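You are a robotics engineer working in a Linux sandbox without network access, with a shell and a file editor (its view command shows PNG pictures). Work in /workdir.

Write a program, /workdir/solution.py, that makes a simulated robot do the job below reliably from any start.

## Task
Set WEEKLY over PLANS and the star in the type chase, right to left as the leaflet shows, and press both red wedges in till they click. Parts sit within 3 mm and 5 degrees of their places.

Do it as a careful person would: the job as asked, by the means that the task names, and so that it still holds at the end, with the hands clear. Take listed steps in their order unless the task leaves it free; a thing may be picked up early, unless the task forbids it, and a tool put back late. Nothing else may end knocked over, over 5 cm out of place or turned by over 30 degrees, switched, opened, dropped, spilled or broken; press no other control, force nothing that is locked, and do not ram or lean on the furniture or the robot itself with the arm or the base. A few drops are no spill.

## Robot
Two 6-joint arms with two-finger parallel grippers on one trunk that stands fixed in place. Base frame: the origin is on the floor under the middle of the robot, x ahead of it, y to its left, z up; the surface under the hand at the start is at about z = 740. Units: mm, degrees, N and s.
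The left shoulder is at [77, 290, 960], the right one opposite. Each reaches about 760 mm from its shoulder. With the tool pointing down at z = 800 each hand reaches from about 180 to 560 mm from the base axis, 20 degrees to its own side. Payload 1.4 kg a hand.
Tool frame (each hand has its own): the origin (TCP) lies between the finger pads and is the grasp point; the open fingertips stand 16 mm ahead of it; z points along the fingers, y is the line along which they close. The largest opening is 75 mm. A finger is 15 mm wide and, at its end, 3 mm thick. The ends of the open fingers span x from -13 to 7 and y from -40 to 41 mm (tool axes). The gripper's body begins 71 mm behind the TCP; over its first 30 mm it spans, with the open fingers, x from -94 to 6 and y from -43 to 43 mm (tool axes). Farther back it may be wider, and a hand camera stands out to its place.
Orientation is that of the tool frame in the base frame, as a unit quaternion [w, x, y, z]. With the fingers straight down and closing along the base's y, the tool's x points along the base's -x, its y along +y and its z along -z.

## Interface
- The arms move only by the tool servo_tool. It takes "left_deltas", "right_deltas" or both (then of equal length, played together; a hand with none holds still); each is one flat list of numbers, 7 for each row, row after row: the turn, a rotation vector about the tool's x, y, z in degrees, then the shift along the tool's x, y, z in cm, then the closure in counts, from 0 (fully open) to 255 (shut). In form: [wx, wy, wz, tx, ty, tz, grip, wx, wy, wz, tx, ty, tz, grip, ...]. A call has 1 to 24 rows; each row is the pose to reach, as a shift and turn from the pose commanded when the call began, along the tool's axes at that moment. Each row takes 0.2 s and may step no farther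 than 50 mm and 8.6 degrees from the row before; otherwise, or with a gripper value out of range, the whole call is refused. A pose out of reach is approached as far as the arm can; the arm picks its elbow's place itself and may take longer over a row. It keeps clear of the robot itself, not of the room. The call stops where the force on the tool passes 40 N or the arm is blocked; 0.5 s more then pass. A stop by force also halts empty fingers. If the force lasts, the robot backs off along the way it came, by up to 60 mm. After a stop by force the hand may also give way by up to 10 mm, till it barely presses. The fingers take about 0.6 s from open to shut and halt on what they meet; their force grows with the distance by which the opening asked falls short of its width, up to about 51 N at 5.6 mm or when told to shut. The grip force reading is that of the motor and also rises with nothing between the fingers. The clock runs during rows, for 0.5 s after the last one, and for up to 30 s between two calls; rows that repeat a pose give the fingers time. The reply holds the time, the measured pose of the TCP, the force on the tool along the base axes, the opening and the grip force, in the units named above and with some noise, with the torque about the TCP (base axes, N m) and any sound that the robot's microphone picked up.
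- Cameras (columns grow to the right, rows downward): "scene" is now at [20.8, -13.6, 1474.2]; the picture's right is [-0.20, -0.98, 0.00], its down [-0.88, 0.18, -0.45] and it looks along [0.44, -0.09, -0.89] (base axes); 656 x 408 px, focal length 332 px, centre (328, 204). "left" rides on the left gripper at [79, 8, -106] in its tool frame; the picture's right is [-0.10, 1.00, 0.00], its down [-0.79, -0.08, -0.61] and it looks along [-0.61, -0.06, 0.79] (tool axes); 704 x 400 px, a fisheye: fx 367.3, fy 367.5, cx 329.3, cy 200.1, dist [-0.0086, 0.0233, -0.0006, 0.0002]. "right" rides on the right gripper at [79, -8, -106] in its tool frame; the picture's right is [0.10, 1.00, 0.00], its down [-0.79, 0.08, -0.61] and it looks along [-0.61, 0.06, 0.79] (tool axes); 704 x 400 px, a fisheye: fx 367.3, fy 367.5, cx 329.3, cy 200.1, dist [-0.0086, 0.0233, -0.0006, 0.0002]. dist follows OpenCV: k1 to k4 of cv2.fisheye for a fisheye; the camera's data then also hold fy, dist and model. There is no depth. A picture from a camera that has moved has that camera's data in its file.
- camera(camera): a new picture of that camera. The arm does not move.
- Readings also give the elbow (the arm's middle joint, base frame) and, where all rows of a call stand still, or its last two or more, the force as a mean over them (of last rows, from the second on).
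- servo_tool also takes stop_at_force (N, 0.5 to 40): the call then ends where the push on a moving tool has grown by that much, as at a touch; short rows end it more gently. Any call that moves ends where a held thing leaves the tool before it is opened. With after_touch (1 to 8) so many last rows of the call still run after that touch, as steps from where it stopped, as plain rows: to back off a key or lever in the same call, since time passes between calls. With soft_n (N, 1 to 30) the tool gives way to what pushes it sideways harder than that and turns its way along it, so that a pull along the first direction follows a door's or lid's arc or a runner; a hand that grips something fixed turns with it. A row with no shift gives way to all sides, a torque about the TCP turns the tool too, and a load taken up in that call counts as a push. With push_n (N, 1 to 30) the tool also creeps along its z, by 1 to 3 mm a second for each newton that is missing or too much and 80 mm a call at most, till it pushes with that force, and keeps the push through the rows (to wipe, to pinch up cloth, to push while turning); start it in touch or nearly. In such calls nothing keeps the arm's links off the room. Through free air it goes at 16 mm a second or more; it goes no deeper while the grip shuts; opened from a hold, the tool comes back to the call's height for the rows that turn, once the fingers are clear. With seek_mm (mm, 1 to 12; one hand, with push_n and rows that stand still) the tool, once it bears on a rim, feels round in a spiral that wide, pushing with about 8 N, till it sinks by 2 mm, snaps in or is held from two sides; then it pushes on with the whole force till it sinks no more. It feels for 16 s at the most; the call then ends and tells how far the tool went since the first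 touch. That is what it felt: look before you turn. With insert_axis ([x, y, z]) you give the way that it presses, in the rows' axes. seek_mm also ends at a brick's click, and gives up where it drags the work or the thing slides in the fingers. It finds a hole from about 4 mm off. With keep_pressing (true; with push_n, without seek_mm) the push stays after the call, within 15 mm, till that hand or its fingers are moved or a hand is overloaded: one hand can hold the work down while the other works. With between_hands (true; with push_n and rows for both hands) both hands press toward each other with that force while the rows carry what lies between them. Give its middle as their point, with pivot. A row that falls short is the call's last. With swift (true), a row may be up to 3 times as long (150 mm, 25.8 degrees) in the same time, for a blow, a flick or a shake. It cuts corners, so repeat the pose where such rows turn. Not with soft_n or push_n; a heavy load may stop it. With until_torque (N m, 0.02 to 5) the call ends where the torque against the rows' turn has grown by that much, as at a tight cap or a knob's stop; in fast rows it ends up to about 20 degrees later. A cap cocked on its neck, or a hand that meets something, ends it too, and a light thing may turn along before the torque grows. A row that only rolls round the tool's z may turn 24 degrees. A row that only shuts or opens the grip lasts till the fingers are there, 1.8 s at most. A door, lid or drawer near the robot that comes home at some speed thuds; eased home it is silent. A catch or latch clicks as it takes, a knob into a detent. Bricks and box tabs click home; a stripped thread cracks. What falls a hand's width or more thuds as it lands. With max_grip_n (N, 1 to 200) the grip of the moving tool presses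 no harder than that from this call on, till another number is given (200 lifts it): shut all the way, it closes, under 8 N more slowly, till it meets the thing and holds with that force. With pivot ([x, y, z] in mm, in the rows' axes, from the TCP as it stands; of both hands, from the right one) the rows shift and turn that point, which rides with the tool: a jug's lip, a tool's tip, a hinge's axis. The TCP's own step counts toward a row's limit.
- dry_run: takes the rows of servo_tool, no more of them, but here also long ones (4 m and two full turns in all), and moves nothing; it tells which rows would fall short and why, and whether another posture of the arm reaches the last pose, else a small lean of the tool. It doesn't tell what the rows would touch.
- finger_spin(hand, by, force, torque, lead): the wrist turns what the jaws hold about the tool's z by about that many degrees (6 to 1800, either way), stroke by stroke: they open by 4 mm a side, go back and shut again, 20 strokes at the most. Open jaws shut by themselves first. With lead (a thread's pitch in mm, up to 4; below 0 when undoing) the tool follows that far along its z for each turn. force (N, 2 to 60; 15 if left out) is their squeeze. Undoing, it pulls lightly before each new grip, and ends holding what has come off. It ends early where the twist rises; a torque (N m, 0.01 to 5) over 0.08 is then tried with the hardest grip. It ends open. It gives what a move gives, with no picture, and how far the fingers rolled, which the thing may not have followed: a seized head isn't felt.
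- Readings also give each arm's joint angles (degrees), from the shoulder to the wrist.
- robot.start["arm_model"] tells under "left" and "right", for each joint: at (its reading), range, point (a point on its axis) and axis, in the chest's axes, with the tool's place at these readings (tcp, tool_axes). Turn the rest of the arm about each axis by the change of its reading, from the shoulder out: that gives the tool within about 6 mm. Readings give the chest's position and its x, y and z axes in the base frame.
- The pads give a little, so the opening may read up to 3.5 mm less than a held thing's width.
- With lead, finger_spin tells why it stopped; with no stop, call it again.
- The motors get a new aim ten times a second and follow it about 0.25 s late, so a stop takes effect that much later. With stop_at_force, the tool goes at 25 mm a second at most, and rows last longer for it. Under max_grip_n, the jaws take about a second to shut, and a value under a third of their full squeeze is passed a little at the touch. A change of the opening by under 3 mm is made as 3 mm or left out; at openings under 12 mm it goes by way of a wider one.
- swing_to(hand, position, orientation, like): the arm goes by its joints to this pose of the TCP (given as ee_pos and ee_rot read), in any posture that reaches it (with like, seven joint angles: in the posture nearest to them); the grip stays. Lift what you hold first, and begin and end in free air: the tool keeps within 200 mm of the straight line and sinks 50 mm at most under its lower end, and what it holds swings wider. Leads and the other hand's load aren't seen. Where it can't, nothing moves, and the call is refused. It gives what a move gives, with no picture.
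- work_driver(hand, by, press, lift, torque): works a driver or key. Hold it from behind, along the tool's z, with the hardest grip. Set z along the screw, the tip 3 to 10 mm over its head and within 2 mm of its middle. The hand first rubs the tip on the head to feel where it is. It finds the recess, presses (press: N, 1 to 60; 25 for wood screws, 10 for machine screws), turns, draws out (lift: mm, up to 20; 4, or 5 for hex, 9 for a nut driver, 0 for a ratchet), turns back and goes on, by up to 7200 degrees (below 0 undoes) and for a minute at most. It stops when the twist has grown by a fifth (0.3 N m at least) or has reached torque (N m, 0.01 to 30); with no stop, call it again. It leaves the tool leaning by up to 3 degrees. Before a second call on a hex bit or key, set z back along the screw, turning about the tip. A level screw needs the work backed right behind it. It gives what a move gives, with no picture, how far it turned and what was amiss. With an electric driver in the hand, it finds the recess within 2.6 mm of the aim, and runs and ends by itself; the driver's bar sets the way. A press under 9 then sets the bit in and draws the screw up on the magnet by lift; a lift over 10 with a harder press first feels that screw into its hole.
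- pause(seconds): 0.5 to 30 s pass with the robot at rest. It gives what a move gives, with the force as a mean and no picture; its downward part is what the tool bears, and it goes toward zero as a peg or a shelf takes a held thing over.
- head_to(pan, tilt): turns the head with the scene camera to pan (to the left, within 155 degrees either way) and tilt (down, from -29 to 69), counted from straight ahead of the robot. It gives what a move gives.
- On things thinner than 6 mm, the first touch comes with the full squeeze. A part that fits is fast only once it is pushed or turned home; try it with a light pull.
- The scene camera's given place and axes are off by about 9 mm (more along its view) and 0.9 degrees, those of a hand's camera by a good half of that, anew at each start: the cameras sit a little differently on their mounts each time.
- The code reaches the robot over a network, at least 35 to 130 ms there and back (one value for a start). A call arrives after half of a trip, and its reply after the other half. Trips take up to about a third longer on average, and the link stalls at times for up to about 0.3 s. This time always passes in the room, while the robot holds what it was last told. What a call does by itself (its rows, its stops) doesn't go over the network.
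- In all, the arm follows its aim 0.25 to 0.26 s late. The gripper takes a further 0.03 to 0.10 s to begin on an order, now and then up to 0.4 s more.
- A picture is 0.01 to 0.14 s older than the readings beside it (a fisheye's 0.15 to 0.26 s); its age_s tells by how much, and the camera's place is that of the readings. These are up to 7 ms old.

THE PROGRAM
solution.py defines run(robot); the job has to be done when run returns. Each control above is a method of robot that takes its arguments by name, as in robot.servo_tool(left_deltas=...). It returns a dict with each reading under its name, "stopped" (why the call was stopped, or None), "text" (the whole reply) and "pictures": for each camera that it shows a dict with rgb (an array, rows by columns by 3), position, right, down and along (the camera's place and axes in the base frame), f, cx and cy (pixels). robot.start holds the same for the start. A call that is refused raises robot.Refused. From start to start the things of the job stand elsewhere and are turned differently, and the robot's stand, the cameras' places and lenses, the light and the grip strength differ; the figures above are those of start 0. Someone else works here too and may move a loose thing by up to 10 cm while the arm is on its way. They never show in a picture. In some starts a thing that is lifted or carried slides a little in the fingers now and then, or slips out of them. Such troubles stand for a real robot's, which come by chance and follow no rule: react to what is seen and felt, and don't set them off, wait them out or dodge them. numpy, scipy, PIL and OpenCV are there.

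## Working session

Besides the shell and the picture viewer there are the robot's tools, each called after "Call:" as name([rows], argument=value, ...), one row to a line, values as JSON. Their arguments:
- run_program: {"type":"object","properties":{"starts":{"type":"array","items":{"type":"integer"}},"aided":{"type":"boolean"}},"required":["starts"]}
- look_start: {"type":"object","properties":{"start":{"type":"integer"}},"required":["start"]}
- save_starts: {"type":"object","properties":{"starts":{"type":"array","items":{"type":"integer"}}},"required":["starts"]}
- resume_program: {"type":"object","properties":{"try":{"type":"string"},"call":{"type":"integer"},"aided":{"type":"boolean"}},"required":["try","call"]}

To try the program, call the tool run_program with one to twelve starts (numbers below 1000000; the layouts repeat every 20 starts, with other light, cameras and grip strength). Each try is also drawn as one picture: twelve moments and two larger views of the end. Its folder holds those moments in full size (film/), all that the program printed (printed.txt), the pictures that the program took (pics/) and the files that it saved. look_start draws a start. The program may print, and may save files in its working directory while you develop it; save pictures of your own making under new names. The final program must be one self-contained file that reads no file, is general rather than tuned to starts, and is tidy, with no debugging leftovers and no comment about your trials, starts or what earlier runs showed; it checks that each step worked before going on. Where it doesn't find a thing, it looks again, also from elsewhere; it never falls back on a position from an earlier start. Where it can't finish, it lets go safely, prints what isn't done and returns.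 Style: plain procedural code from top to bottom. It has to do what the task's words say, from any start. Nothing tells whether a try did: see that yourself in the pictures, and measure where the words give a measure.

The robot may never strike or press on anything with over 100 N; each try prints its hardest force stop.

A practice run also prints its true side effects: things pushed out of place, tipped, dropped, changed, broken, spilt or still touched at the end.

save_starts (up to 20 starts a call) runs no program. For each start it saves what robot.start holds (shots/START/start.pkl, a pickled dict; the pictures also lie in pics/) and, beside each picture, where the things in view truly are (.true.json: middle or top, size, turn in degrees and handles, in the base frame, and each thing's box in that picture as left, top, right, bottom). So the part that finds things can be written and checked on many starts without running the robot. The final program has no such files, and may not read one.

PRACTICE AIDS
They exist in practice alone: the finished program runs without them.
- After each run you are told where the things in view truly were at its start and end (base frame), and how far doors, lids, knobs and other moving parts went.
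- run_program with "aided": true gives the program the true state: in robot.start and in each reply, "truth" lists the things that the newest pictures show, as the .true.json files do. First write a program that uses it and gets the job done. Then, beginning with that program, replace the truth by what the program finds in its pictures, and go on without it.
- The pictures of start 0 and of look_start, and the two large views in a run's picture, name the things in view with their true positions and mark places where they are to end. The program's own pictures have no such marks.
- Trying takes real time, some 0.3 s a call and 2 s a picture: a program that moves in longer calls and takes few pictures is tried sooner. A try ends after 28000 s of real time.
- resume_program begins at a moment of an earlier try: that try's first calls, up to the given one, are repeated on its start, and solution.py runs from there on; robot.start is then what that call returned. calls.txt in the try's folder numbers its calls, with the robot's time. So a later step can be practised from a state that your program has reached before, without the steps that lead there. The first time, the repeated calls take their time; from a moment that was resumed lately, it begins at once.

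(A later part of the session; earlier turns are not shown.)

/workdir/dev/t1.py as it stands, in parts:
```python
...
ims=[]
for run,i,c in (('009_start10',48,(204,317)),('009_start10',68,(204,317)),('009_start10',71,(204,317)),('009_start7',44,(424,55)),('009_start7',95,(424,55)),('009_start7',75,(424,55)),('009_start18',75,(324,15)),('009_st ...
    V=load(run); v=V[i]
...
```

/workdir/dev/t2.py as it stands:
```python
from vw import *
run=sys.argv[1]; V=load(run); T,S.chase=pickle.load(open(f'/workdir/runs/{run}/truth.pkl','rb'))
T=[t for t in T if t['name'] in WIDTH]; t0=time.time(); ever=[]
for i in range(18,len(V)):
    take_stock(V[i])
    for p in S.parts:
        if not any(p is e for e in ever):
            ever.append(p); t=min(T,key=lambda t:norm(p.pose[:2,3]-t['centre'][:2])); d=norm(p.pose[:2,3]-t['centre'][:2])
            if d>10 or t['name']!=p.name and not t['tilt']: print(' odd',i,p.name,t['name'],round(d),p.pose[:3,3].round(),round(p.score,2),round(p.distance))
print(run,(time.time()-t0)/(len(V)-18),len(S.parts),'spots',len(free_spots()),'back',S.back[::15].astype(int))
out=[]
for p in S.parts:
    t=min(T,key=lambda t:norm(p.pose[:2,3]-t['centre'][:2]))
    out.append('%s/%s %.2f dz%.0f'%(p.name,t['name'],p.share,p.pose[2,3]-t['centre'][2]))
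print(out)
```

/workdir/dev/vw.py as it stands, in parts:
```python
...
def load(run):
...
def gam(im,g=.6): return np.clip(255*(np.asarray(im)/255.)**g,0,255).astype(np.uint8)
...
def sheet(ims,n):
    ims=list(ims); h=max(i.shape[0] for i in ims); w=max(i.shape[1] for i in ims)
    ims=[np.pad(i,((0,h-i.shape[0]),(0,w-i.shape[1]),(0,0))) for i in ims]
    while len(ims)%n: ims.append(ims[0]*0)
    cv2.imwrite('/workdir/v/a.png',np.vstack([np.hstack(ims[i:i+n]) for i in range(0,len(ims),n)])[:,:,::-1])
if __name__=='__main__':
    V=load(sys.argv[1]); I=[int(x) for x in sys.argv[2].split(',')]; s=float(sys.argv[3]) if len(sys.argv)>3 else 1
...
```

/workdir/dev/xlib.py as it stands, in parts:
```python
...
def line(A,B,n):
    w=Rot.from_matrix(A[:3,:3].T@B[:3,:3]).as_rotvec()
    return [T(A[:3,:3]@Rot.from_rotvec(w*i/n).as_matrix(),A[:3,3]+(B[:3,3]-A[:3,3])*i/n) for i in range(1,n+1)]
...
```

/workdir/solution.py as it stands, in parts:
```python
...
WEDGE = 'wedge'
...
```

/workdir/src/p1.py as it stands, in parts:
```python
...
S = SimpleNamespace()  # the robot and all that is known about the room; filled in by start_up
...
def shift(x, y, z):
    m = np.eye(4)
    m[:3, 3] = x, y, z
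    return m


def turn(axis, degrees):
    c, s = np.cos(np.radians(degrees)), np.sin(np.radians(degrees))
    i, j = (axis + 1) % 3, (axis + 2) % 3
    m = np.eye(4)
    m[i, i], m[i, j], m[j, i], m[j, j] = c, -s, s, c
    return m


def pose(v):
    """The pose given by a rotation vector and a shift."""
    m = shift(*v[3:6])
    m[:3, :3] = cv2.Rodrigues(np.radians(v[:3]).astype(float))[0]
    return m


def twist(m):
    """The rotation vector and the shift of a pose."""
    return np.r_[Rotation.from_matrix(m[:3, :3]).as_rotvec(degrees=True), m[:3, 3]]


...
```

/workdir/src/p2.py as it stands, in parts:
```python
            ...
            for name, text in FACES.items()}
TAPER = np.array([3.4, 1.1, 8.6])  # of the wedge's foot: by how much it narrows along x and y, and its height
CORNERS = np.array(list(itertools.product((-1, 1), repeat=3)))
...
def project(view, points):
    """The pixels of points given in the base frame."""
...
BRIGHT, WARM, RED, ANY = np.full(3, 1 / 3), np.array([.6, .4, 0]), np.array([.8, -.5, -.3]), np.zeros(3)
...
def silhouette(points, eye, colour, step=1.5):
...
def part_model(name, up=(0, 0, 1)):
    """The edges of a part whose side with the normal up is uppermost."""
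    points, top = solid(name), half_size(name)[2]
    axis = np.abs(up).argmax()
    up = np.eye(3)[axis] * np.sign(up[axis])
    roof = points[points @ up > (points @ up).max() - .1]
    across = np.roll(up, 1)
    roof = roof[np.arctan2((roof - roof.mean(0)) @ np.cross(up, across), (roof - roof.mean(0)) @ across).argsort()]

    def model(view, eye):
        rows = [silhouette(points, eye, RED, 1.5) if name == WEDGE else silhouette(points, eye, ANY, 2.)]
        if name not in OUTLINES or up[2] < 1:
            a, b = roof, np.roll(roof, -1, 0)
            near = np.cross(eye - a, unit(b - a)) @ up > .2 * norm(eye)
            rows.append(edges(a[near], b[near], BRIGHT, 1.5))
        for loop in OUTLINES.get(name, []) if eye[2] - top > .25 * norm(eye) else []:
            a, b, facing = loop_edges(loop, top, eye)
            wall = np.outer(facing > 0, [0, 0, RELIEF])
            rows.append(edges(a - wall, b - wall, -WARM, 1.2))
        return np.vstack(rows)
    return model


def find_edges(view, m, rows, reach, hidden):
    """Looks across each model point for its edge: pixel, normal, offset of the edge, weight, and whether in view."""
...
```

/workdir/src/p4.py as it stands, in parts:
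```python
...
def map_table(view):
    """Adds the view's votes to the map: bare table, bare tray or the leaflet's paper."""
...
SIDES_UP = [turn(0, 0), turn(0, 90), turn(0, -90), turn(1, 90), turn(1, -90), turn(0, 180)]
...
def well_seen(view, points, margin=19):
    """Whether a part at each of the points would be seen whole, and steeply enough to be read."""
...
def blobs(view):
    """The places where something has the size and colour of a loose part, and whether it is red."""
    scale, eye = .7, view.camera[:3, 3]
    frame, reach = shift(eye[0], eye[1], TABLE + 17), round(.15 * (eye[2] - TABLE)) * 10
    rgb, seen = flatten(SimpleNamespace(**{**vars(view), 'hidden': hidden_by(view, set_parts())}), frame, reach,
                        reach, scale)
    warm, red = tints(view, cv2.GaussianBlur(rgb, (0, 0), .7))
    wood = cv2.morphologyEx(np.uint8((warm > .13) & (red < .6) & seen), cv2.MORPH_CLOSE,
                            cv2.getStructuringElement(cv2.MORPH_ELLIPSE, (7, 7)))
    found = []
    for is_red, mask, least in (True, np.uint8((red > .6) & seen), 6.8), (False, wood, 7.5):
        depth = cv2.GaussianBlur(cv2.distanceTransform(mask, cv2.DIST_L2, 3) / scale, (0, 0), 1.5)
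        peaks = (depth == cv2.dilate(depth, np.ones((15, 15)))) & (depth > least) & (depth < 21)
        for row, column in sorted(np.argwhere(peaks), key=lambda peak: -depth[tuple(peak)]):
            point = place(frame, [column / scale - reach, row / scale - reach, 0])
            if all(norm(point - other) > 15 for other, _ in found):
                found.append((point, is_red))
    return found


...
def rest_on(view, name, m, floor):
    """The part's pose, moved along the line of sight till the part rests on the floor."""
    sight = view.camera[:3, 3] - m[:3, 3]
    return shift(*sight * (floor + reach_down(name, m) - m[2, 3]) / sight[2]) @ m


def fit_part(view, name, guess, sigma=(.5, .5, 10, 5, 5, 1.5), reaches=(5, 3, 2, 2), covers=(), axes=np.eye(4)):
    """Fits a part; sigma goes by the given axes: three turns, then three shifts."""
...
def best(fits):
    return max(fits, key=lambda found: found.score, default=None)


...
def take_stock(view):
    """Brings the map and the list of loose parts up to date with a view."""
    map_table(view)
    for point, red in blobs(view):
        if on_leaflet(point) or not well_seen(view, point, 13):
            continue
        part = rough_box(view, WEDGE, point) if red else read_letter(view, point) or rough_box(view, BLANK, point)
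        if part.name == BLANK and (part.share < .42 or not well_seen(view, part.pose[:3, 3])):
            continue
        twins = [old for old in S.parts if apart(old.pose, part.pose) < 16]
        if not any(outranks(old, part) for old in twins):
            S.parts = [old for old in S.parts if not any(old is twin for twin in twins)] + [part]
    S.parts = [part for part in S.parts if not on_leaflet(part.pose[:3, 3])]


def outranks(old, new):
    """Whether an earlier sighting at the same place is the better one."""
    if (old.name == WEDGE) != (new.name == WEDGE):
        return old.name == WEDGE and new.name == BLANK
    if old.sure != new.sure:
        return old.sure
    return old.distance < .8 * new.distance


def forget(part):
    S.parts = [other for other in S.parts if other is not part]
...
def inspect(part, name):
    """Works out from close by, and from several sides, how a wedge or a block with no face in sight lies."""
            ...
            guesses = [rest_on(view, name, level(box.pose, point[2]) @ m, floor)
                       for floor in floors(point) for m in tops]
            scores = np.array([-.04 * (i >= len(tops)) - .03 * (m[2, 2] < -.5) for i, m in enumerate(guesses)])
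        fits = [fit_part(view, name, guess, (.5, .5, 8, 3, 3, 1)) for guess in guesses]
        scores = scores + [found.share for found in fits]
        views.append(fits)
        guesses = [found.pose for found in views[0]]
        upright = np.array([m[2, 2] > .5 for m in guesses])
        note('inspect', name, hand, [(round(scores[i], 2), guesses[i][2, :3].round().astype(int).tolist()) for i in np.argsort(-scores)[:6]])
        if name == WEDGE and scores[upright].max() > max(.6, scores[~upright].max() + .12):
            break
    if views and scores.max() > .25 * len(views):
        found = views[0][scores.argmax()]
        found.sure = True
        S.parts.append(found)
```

View /workdir/v/a.png

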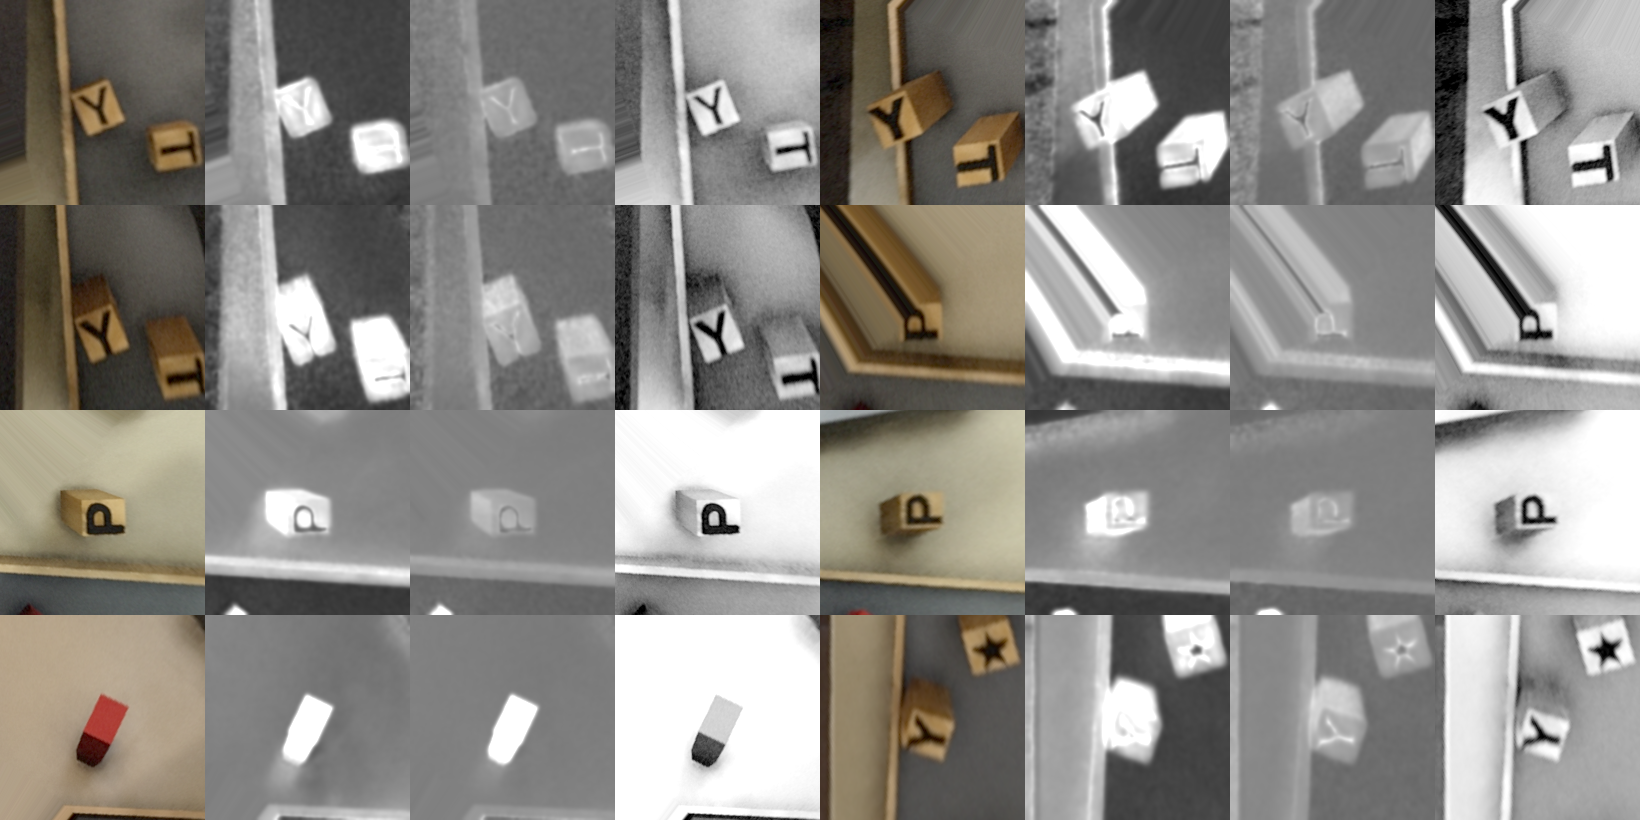

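```bash
cd /workdir/src; python3 - <<'E'
s=open('p4.py').read()
s=s.replace("""    wood = cv2.morphologyEx(np.uint8((warm > .13) & (red < .6) & seen), cv2.MORPH_CLOSE,
                            cv2.getStructuringElement(cv2.MORPH_ELLIPSE, (7, 7)))
    found = []
    for is_red, mask, least in (True, np.uint8((red > .6) & seen), 6.8), (False, wood, 7.5):
""","""    disc, found = cv2.getStructuringElement(cv2.MORPH_ELLIPSE, (7, 7)), []
    for is_red, mask, least in (True, red > .6, 6.8), (False, warm > .3, 8), (False, warm > .13, 8):
        mask = cv2.morphologyEx(np.uint8(mask & seen & (is_red | (red < .6))), cv2.MORPH_CLOSE, disc)
""")
s=s.replace("""        if part.name == BLANK and (part.share < .42 or not well_seen(view, part.pose[:3, 3])):
            continue
""","""        if not well_seen(view, part.pose[:3, 3], 15) or part.name == BLANK and part.share < .36:
            continue
""")
s=s.replace("""    if old.sure != new.sure:
        return old.sure
    return old.distance < .8 * new.distance
""","""    if old.sure != new.sure:
        return old.sure and old.distance < 1.3 * new.distance
    if old.name != new.name:
        return old.score - old.distance / 1500 > new.score - new.distance / 1500
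    return old.distance < .8 * new.distance
""")
open('p4.py','w').write(s)
E
cd ../dev; export OMP_NUM_THREADS=1 OPENBLAS_NUM_THREADS=1; (python3 t2.py 009_start7; python3 t2.py 009_start10) > /tmp/a 2>&1 & (python3 t2.py 009_start18; python3 t2.py 009_start12) > /tmp/b 2>&1; wait; cat /tmp/a /tmp/b | cut -c1-420
cat > t3.py <<'E'
from vw import *
import vw
for run in ('009_start7','009_start10','009_start18','009_start12'):
    V=load(run); T,S.chase=pickle.load(open(f'/workdir/runs/{run}/truth.pkl','rb')); G={}
    for i in range(18,len(V)):
        v=V[i]; map_table(v)
        if isinstance(getattr(v,'extra',0),tuple): G.setdefault((v.extra[1],tuple(v.extra[2])),[]).append(v)
    for (n,c),vs in G.items():
        it=iter(vs*3); vw.look=lambda h:next(it); vw.go=lambda *a:None; vw.note=lambda *a:print('   ',str(a[3]).replace('np.float64',''))
        t=[t for t in T if tuple(t['centre'])==c][0]; print(run,n,c,t['yaw'],t['tilt'],len(vs)); t0=time.time()
        inspect(SimpleNamespace(pose=shift(*c),name=n if n==WEDGE else BLANK),n)
        if S.parts: print('  ->',twist(S.parts[-1].pose),round(time.time()-t0,1))
        S.parts=[]
E
python3 t3.py
```

```text
009_start7 0.27783958117167157 17 spots 36 back [740 740 740 740 740 660 660 656 656 652 652 652 648 740 740 740 740 740 700 700 700]
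['R/R 0.42 dz-1', 'M/M 0.50 dz-1', 'K/K 0.55 dz0', 'A/A 0.60 dz-1', 'E/E 0.55 dz-1', 'L/L 0.67 dz-0', 'blank/S 0.45 dz3', 'L/L 0.58 dz1', 'W/W 0.73 dz-1', 'T/T 0.53 dz-1', '*/* 0.66 dz-1', 'E/E 0.64 dz-1', 'N/N 0.71 dz0', 'Y/Y 0.75 dz-1', 'wedge/wedge 0.73 dz1', 'wedge/wedge 0.57 dz1', 'P/P 0.58 dz2']
009_start10 0.16347008722799797 17 spots 36 back [740 740 740 740 740 684 544 540 540 532 528 528 524 520 696 740 740 740 740 700 700]
['A/A 0.63 dz-1', 'L/L 0.59 dz-1', 'M/M 0.58 dz-1', 'S/S 0.61 dz-1', 'L/L 0.47 dz-1', 'R/R 0.58 dz-1', 'K/K 0.60 dz-0', 'E/E 0.67 dz-1', 'E/E 0.54 dz-1', 'N/N 0.72 dz-1', 'P/P 0.60 dz-0', 'Y/Y 0.71 dz-1', 'wedge/wedge 0.53 dz1', 'T/T 0.61 dz1', '*/* 0.72 dz-0', 'W/W 0.49 dz0', 'wedge/wedge 0.27 dz1']
 odd 75 wedge wedge 64 [324.  15. 750.] 0.2 187
009_start18 0.2718211190175202 18 spots 36 back [740 740 740 740 740 644 640 632 632 628 624 620 620 740 740 740 740 740 700 700 700]
['S/S 0.52 dz-1', 'R/R 0.51 dz-7', 'A/A 0.81 dz-1', 'M/M 0.63 dz-1', 'K/K 0.58 dz-0', 'L/L 0.74 dz-0', 'E/E 0.66 dz-1', 'L/L 0.69 dz6', 'Y/Y 0.58 dz-1', 'wedge/wedge 0.33 dz1', 'blank/E 0.45 dz1', 'T/T 0.56 dz-2', 'W/W 0.64 dz-2', 'wedge/wedge 0.64 dz-1', 'P/P 0.63 dz-2', '*/* 0.58 dz-2', 'wedge/wedge 0.20 dz0', 'N/N 0.51 dz-1']
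009_start12 0.21526145573818323 17 spots 36 back [740 740 740 740 740 596 576 576 580 580 580 584 584 604 740 740 740 740 740 700 700]
['A/A 0.57 dz-0', 'M/M 0.49 dz-7', 'L/L 0.50 dz-0', 'L/L 0.46 dz-0', 'R/R 0.53 dz-1', 'S/S 0.54 dz-1', 'K/K 0.66 dz-0', 'E/E 0.73 dz-0', 'W/W 0.61 dz-2', '*/* 0.62 dz-0', 'P/P 0.52 dz-1', 'E/E 0.74 dz-2', 'T/T 0.53 dz1', 'wedge/wedge 0.48 dz1', 'Y/Y 0.58 dz0', 'N/N 0.65 dz1', 'wedge/wedge 0.33 dz1']
009_start7 S (562.0, -196.0, 749.0) 85.0 90 3
    [((0.38), [-1, 0, 0]), ((0.38), [1, 0, 0]), ((0.36), [1, 0, 0]), ((0.36), [-1, 0, 0]), ((0.34), [0, 1, 0]), ((0.34), [0, -1, 0])]
    [((0.78), [1, 0, 0]), ((0.78), [-1, 0, 0]), ((0.77), [1, 0, 0]), ((0.77), [-1, 0, 0]), ((0.71), [1, 0, 0]), ((0.71), [-1, 0, 0])]
    [((1.12), [-1, 0, 0]), ((1.12), [1, 0, 0]), ((1.07), [-1, 0, 0]), ((1.05), [1, 0, 0]), ((1.02), [1, 0, 0]), ((1.02), [-1, 0, 0])]
  -> [ -64.67   71.83   64.95  562.6  -195.11  750.29] 0.9
009_start7 wedge (392.0, 218.0, 756.0) -76.0 0 3
    [((0.49), [0, 0, 1]), ((0.49), [0, 0, 1]), ((0.26), [0, 1, 0]), ((0.26), [0, -1, 0]), ((0.24), [-1, 0, 0]), ((0.24), [1, 0, 0])]
    [((1.12), [0, 0, 1]), ((1.12), [0, 0, 1]), ((0.52), [0, 0, -1]), ((0.52), [0, 0, -1]), ((0.5), [0, 1, 0]), ((0.5), [0, -1, 0])]
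  -> [ -0.14  -0.01 -75.91 389.8  216.57 756.97] 0.7
009_start7 wedge (386.0, 128.0, 756.0) 40.0 0 3
    [((0.42), [0, 0, 1]), ((0.42), [0, 0, 1]), ((0.3), [0, 0, 1]), ((0.3), [0, 0, 1]), ((0.25), [-1, 0, 0]), ((0.25), [1, 0, 0])]
    [((0.97), [0, 0, 1]), ((0.97), [0, 0, 1]), ((0.51), [-1, 0, 0]), ((0.51), [1, 0, 0]), ((0.51), [1, 0, 0]), ((0.51), [-1, 0, 0])]
  -> [  0.27  -0.06  40.21 382.19 127.33 756.82] 0.7
009_start10 wedge (296.0, 359.0, 755.0) -52.0 90 3
    [((0.41), [0, 0, 1]), ((0.41), [0, 0, 1]), ((0.36), [1, 0, 0]), ((0.36), [-1, 0, 0]), ((0.35), [1, 0, 0]), ((0.35), [-1, 0, 0])]
    [((0.87), [0, 0, 1]), ((0.87), [0, 0, 1]), ((0.77), [1, 0, 0]), ((0.77), [-1, 0, 0]), ((0.58), [0, 0, 1]), ((0.58), [0, 0, 1])]
    [((1.41), [0, 0, 1]), ((1.41), [0, 0, 1]), ((1.3), [1, 0, 0]), ((1.3), [-1, 0, 0]), ((0.8), [1, 0, 0]), ((0.8), [-1, 0, 0])]
  -> [  0.16   0.37 129.1  294.76 359.51 757.33] 1.0
009_start10 wedge (221.0, 197.0, 756.0) 14.0 0 3
    [((0.47), [0, 0, 1]), ((0.47), [0, 0, 1]), ((0.26), [1, 0, 0]), ((0.26), [-1, 0, 0]), ((0.26), [0, 1, 0]), ((0.26), [0, -1, 0])]
    [((0.68), [0, 0, 1]), ((0.68), [0, 0, 1]), ((0.51), [0, -1, 0]), ((0.51), [0, 1, 0]), ((0.5), [0, -1, 0]), ((0.5), [0, 1, 0])]
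  -> [ -0.08   0.45  14.44 215.29 193.47 757.17] 0.7
009_start18 E (592.0, 54.0, 750.0) 148.0 90 3
    [((0.46), [1, 0, 0]), ((0.46), [-1, 0, 0]), ((0.43), [0, -1, 0]), ((0.43), [0, 1, 0]), ((0.43), [0, -1, 0]), ((0.43), [0, 1, 0])]
    [((0.94), [-1, 0, 0]), ((0.94), [1, 0, 0]), ((0.77), [0, 0, -1]), ((0.77), [0, 0, -1]), ((0.68), [-1, 0, 0]), ((0.68), [1, 0, 0])]
    [((1.37), [-1, 0, 0]), ((1.37), [1, 0, 0]), ((1.14), [0, 0, -1]), ((1.14), [0, 0, -1]), ((0.99), [1, 0, 0]), ((0.93), [1, 0, 0])]
  -> [ 25.05  87.39 -24.85 595.23  51.84 748.92] 1.0
009_start18 wedge (408.0, 204.0, 756.0) -159.0 0 3
    [((0.52), [0, 0, 1]), ((0.52), [0, 0, 1]), ((0.49), [0, 0, 1]), ((0.49), [0, 0, 1]), ((0.35), [1, 0, 0]), ((0.35), [-1, 0, 0])]
    [((1.12), [0, 0, 1]), ((1.12), [0, 0, 1]), ((1.05), [0, 0, 1]), ((1.05), [0, 0, 1]), ((0.79), [1, 0, 0]), ((0.79), [-1, 0, 0])]
  -> [  0.3   -0.33  21.39 408.94 204.82 755.23] 0.7
009_start18 wedge (379.0, 48.0, 750.0) -151.0 0 3
  -> [ -0.3    0.08 163.76 340.86 114.12 756.41] 0.2
009_start12 wedge (269.0, 303.0, 756.0) -129.0 0 3
    [((0.49), [0, 0, 1]), ((0.49), [0, 0, 1]), ((0.37), [-1, 0, 0]), ((0.37), [1, 0, 0]), ((0.26), [0, 0, 1]), ((0.26), [0, 0, 1])]
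    [((1.05), [0, 0, 1]), ((1.05), [0, 0, 1]), ((0.68), [-1, 0, 0]), ((0.68), [1, 0, 0]), ((0.51), [0, 1, 0]), ((0.51), [0, -1, 0])]
  -> [   0.19    0.05 -129.24  268.09  302.61  756.39] 0.7
009_start12 wedge (298.0, 150.0, 756.0) -116.0 0 3
    [((0.48), [0, 0, 1]), ((0.48), [0, 0, 1]), ((0.34), [0, 0, 1]), ((0.34), [0, 0, 1]), ((0.27), [0, 0, 1]), ((0.27), [0, 0, 1])]
    [((0.91), [0, 0, 1]), ((0.91), [0, 0, 1]), ((0.54), [0, 1, 0]), ((0.54), [0, -1, 0]), ((0.5), [1, 0, 0]), ((0.5), [-1, 0, 0])]
  -> [   0.38    0.1  -114.72  296.71  149.56  756.19] 0.7
```

```bash
cd /workdir/dev; export OMP_NUM_THREADS=1 OPENBLAS_NUM_THREADS=1; cat >> vw.py <<'E'
def zoom(v,f,s=4,r=42,tag=''):
    c=project(v,f.pose[:3,3]).astype(int); x0,y0=max(0,c[0]-r),max(0,c[1]-r)
    im=cv2.resize(gam(v.rgb[y0:y0+2*r,x0:x0+2*r],.5),None,fx=s,fy=s,interpolation=cv2.INTER_CUBIC)
    rows=part_model(f.name,f.pose[2,:3])(v,(inv(f.pose)@v.camera)[:3,3])
    px,n,fo,w,seen=find_edges(v,f.pose,rows,2,v.hidden)
    for u,nn,ff,ww,se in zip(px-[x0,y0],n,fo,w,seen):
        if se:
            a=tuple(int(x) for x in (u+.5)*s); cv2.circle(im,a,1,(0,255,0) if ww>.5 else (255,255,0) if ww>.1 else (255,0,255),-1)
            if ww>.1: cv2.line(im,a,tuple(int(x) for x in (u+.5+ff*nn)*s),(0,255,255))
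    cv2.putText(im,f'{tag} {f.name} {f.share:.2f}',(4,16),0,.55,(255,255,0),2); return im
E
python3 - <<'E'
s=open('/workdir/dev/vw.py').read()
a=s.index("if __name__"); b=s.index("def zoom")
open('/workdir/dev/vw.py','w').write(s[:a]+s[b:]+s[a:b])
E
cat > t1.py <<'E'
from vw import *
ims=[]
for run,I,c,z in (('009_start10',(66,67,68),(296,359),746),('009_start7',(90,91,93),(392,218),746),('009_start18',(75,),(324,15),740),('009_start12',(78,79,80),(269,303),746)):
    V=load(run); T,S.chase=pickle.load(open(f'/workdir/runs/{run}/truth.pkl','rb'))
    for i in I:
        v=V[i]; p=min((p for p,r in blobs(v) if r),key=lambda p:norm(p[:2]-c))
        for side in (SIDES_UP[0],SIDES_UP[3])[:2 if '10' in run else 1]:
            f=best(fit_part(v,WEDGE,rest_on(v,WEDGE,shift(*p)@turn(2,y)@side,z),(.5,.5,20,8,8,1),(8,5,3,2,2)) for y in range(0,360,20))
            ims.append(zoom(v,f,tag=i))
sheet(ims,5)
E
python3 t1.py
```

```text
(no output)
```

View /workdir/v/a.png

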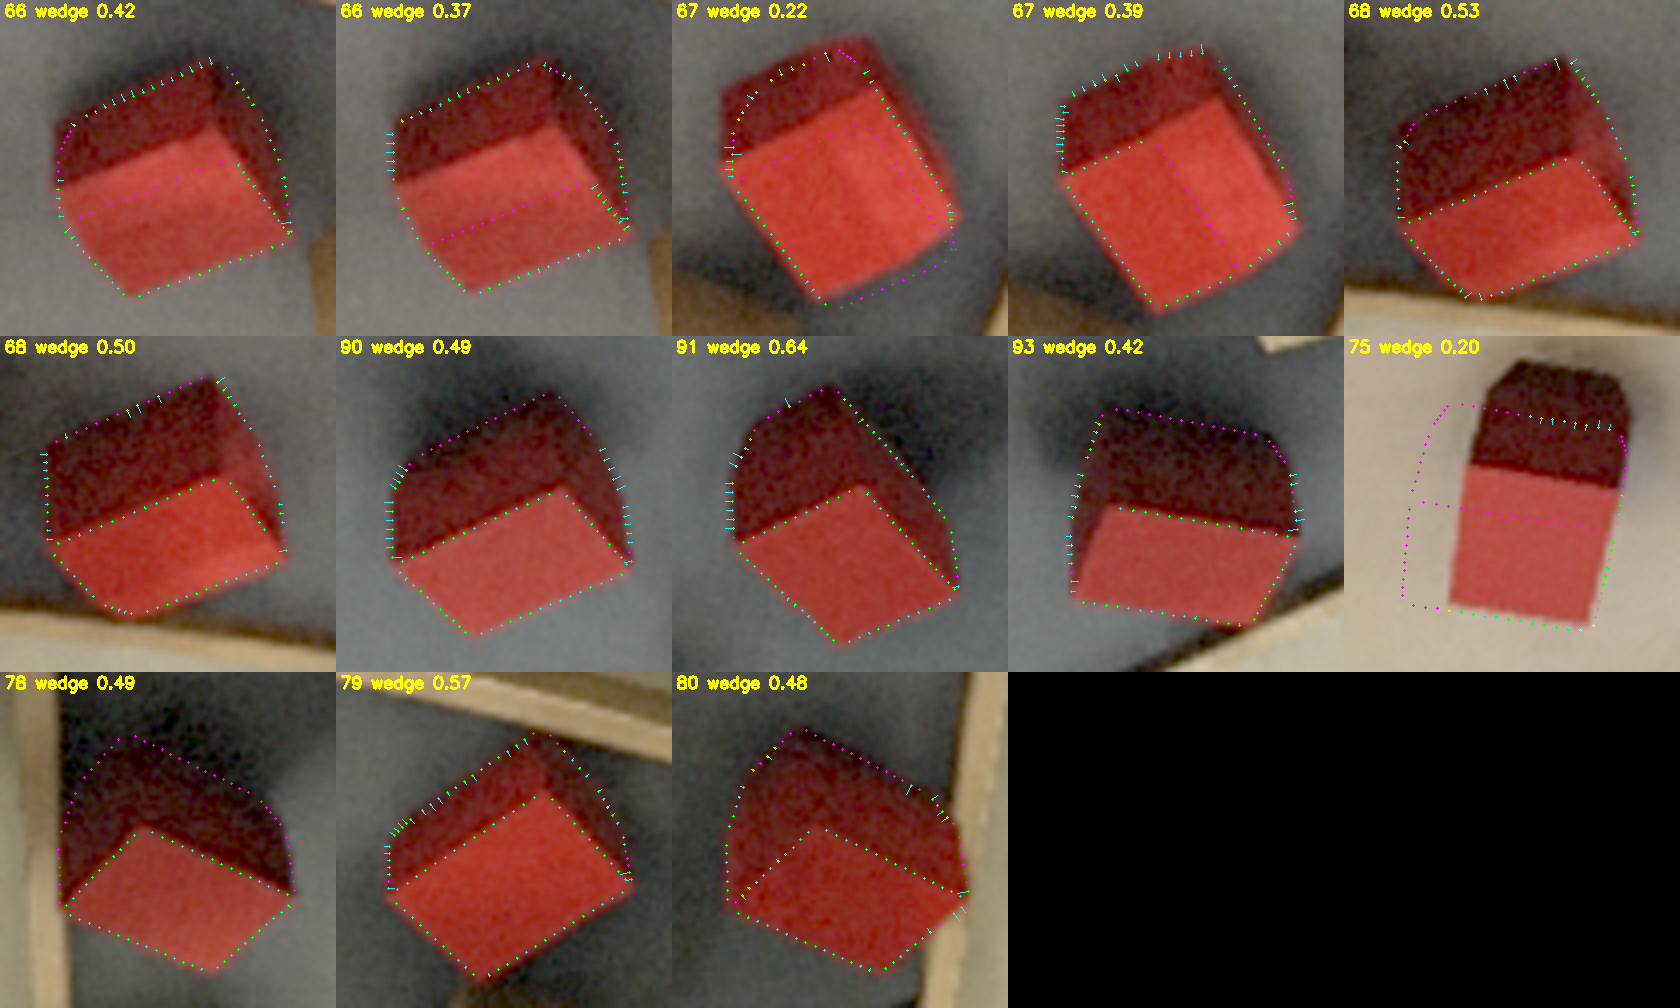

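```bash
cd /workdir/src; python3 - <<'E'
s=open('p2.py').read()
s=s.replace("roof = points[points @ up > (points @ up).max() - .1]","roof = points[points @ up > (points @ up).max() - 4.5]")
s=s.replace("rows = [silhouette(points, eye, RED, 1.5) if name == WEDGE else silhouette(points, eye, ANY, 2.)]","rows = [silhouette(points, eye, ANY, 2.)]")
open('p2.py','w').write(s)
s=open('p4.py').read()
s=s.replace("""        for row, column in sorted(np.argwhere(peaks), key=lambda peak: -depth[tuple(peak)]):
            point""","""        core = np.argwhere(depth > least - 1)
        for peak in sorted(np.argwhere(peaks), key=lambda peak: -depth[tuple(peak)]):
            near = core[norm(core - peak, axis=1) < 19 * scale]
            row, column = np.average(near, 0, depth[tuple(near.T)] - least + 1)
            point""")
open('p4.py','w').write(s)
E
cd ../dev; cat > t1.py <<'E'
from vw import *
import vw
D=[]
for run,I,c,z in (('009_start10',(66,67,68),(296,359),746),('009_start10',(69,70,71),(221,197),746),('009_start7',(90,91,92),(392,218),746),('009_start7',(93,94,95),(386,128),746),('009_start18',(75,),(324,15),740),('009_start18',(71,72,73),(408,204),746),('009_start12',(78,79,80),(269,303),746),('009_start12',(81,82,83),(298,150),746)):
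    V=load(run); T,S.chase=pickle.load(open(f'/workdir/runs/{run}/truth.pkl','rb'))
    for i in I:
        v=V[i]; p=min((p for p,r in blobs(v) if r),key=lambda p:norm(p[:2]-c))
        side=SIDES_UP[3 if c[0]==296 else 0]
        f=best(fit_part(v,WEDGE,rest_on(v,WEDGE,shift(*p)@turn(2,y)@side,z),(.5,.5,20,8,8,1),(8,5,3,2,2)) for y in range(0,360,20))
        D.append((v,f.pose,i))
def total(x):
    vw.TAPER=np.array(x[:3]); vw.half_size=lambda n:np.array([x[3],x[4],10.5])
    return np.array([fit_part(v,WEDGE,m,reaches=(3,2,2)).share for v,m,_ in D])
x=np.array([3.4,1.1,8.6,9,12]); cur=total(x).mean()
for it in range(3):
    for k,st in enumerate((.5,.5,1,.15,.15)):
        for s in (1,-1):
            while True:
                y=x.copy(); y[k]+=s*st/(1+it*.5)
                if y[k]<0: break
                t=total(y).mean()
                if t<=cur: break
                x,cur=y,t
    print(x,cur)
print(total(x))
sheet([zoom(v,fit_part(v,WEDGE,m),s=3.3,tag=i) for v,m,i in D[:18]],6)
E
OMP_NUM_THREADS=1 python3 t1.py
```

```text
[ 2.9  0.6  7.6  9.  12. ] 0.5806078568104417
[ 2.9  0.6  7.6  8.9 12. ] 0.582080991109487
[ 2.9   0.85  7.6   8.9  12.07] 0.5861069222740303
[0.62 0.61 0.65 0.56 0.58 0.55 0.57 0.64 0.68 0.53 0.59 0.61 0.83 0.63 0.64 0.71 0.58 0.63 0.52 0.35 0.47 0.33]
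```

View /workdir/v/a.png

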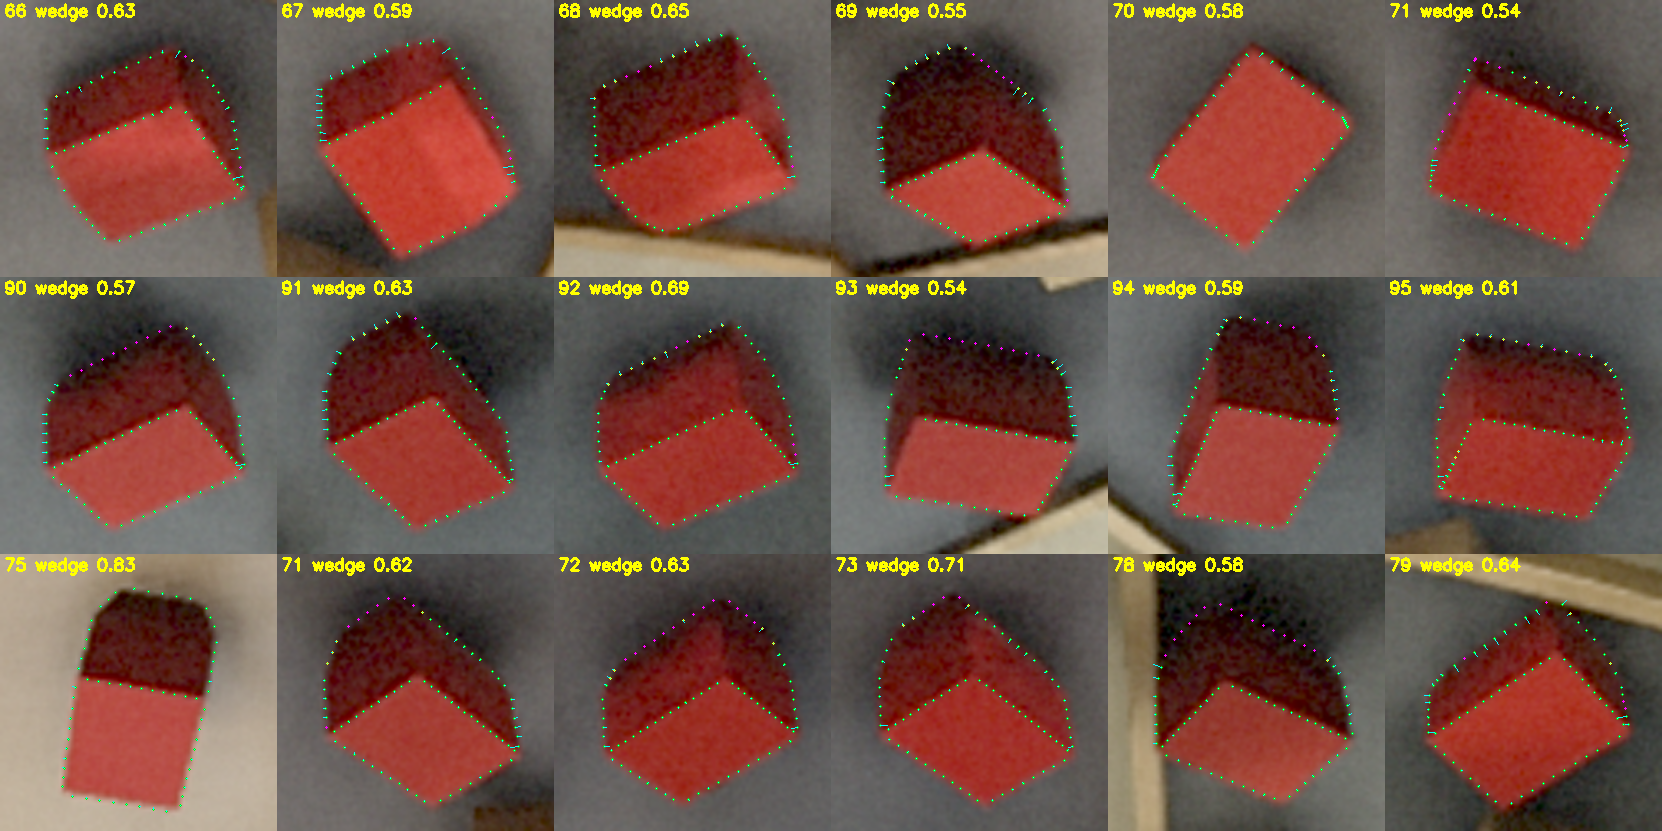

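```bash
cd /workdir/dev; sed -i 's/TAPER = np.array(\[3.4, 1.1, 8.6\])/TAPER = np.array([2.9, .6, 7.6])/' ../src/p2.py; export OMP_NUM_THREADS=1 OPENBLAS_NUM_THREADS=1; sed -i 's/np.argsort(-scores)\[:6\]/np.argsort(-scores)[:8:2]/' ../src/p4.py; python3 t3.py | cut -c1-150
```

```text
009_start7 S (562.0, -196.0, 749.0) 85.0 90 3
    [((0.38), [1, 0, 0]), ((0.37), [-1, 0, 0]), ((0.33), [0, -1, 0]), ((0.32), [-1, 0, 0])]
    [((0.78), [-1, 0, 0]), ((0.77), [-1, 0, 0]), ((0.7), [1, 0, 0]), ((0.64), [0, 1, 0])]
    [((1.13), [1, 0, 0]), ((1.07), [-1, 0, 0]), ((1.01), [1, 0, 0]), ((0.94), [-1, 0, 0])]
  -> [ -73.51  -66.14  -73.85  562.59 -195.11  750.3 ] 1.0
009_start7 wedge (392.0, 218.0, 756.0) -76.0 0 3
    [((0.56), [0, 0, 1]), ((0.41), [1, 0, 0]), ((0.33), [1, 0, 0]), ((0.29), [0, -1, 0])]
    [((1.18), [0, 0, 1]), ((0.62), [1, 0, 0]), ((0.55), [0, -1, 0]), ((0.54), [0, -1, 0])]
  -> [  0.04  -0.11 -75.77 389.97 216.99 757.32] 0.6
009_start7 wedge (386.0, 128.0, 756.0) 40.0 0 3
    [((0.47), [0, 0, 1]), ((0.37), [1, 0, 0]), ((0.31), [0, 0, 1]), ((0.29), [-1, 0, 0])]
    [((1.08), [0, 0, 1]), ((0.57), [1, 0, 0]), ((0.55), [1, 0, 0]), ((0.53), [1, 0, 0])]
  -> [   0.05    0.22 -139.97  382.19  127.25  756.77] 0.7
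009_start10 wedge (296.0, 359.0, 755.0) -52.0 90 3
    [((0.55), [1, 0, 0]), ((0.4), [1, 0, 0]), ((0.4), [0, 0, 1]), ((0.36), [-1, 0, 0])]
    [((1.16), [1, 0, 0]), ((0.92), [0, 0, 1]), ((0.69), [1, 0, 0]), ((0.61), [0, 0, 1])]
    [((1.84), [1, 0, 0]), ((1.49), [0, 0, 1]), ((0.93), [-1, 0, 0]), ((0.89), [0, 0, 1])]
  -> [ 97.17 -45.53  96.95 294.68 357.94 756.48] 1.0
009_start10 wedge (221.0, 197.0, 756.0) 14.0 0 3
    [((0.54), [0, 0, 1]), ((0.38), [-1, 0, 0]), ((0.35), [0, 1, 0]), ((0.3), [-1, 0, 0])]
    [((0.96), [0, 0, 1]), ((0.62), [0, 1, 0]), ((0.53), [0, 0, 1]), ((0.52), [0, -1, 0])]
  -> [ -0.07   0.19  14.9  215.56 193.87 757.4 ] 0.6
009_start18 E (592.0, 54.0, 750.0) 148.0 90 3
    [((0.45), [-1, 0, 0]), ((0.43), [0, -1, 0]), ((0.42), [0, 1, 0]), ((0.4), [-1, 0, 0])]
    [((0.94), [-1, 0, 0]), ((0.77), [0, 0, -1]), ((0.69), [-1, 0, 0]), ((0.67), [1, 0, 0])]
    [((1.37), [-1, 0, 0]), ((1.14), [0, 0, -1]), ((0.99), [1, 0, 0]), ((0.93), [-1, 0, 0])]
  -> [ 25.11  87.4  -24.89 595.25  51.8  748.89] 0.9
009_start18 wedge (408.0, 204.0, 756.0) -159.0 0 3
    [((0.56), [0, 0, 1]), ((0.56), [0, 0, 1]), ((0.39), [-1, 0, 0]), ((0.37), [1, 0, 0])]
    [((1.17), [0, 0, 1]), ((0.83), [-1, 0, 0]), ((0.74), [1, 0, 0]), ((0.71), [0, 0, 1])]
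  -> [  -0.19    0.3  -158.86  408.75  204.86  755.35] 0.7
009_start18 wedge (379.0, 48.0, 750.0) -151.0 0 3
  -> [ -0.3    0.09 163.75 340.87 114.13 756.42] 0.2
009_start12 wedge (269.0, 303.0, 756.0) -129.0 0 3
    [((0.57), [0, 0, 1]), ((0.5), [-1, 0, 0]), ((0.38), [0, -1, 0]), ((0.32), [0, -1, 0])]
    [((1.17), [0, 0, 1]), ((0.69), [0, 1, 0]), ((0.69), [1, 0, 0]), ((0.6), [0, 0, 1])]
  -> [   0.24    0.17 -128.97  268.09  303.18  756.87] 0.7
009_start12 wedge (298.0, 150.0, 756.0) -116.0 0 3
    [((0.54), [0, 0, 1]), ((0.39), [0, 0, 1]), ((0.38), [-1, 0, 0]), ((0.37), [0, 0, 1])]
    [((0.96), [0, 0, 1]), ((0.67), [-1, 0, 0]), ((0.66), [0, -1, 0]), ((0.61), [0, 0, -1])]
  -> [  0.06  -0.3   65.62 296.64 149.59 756.19] 0.7
```

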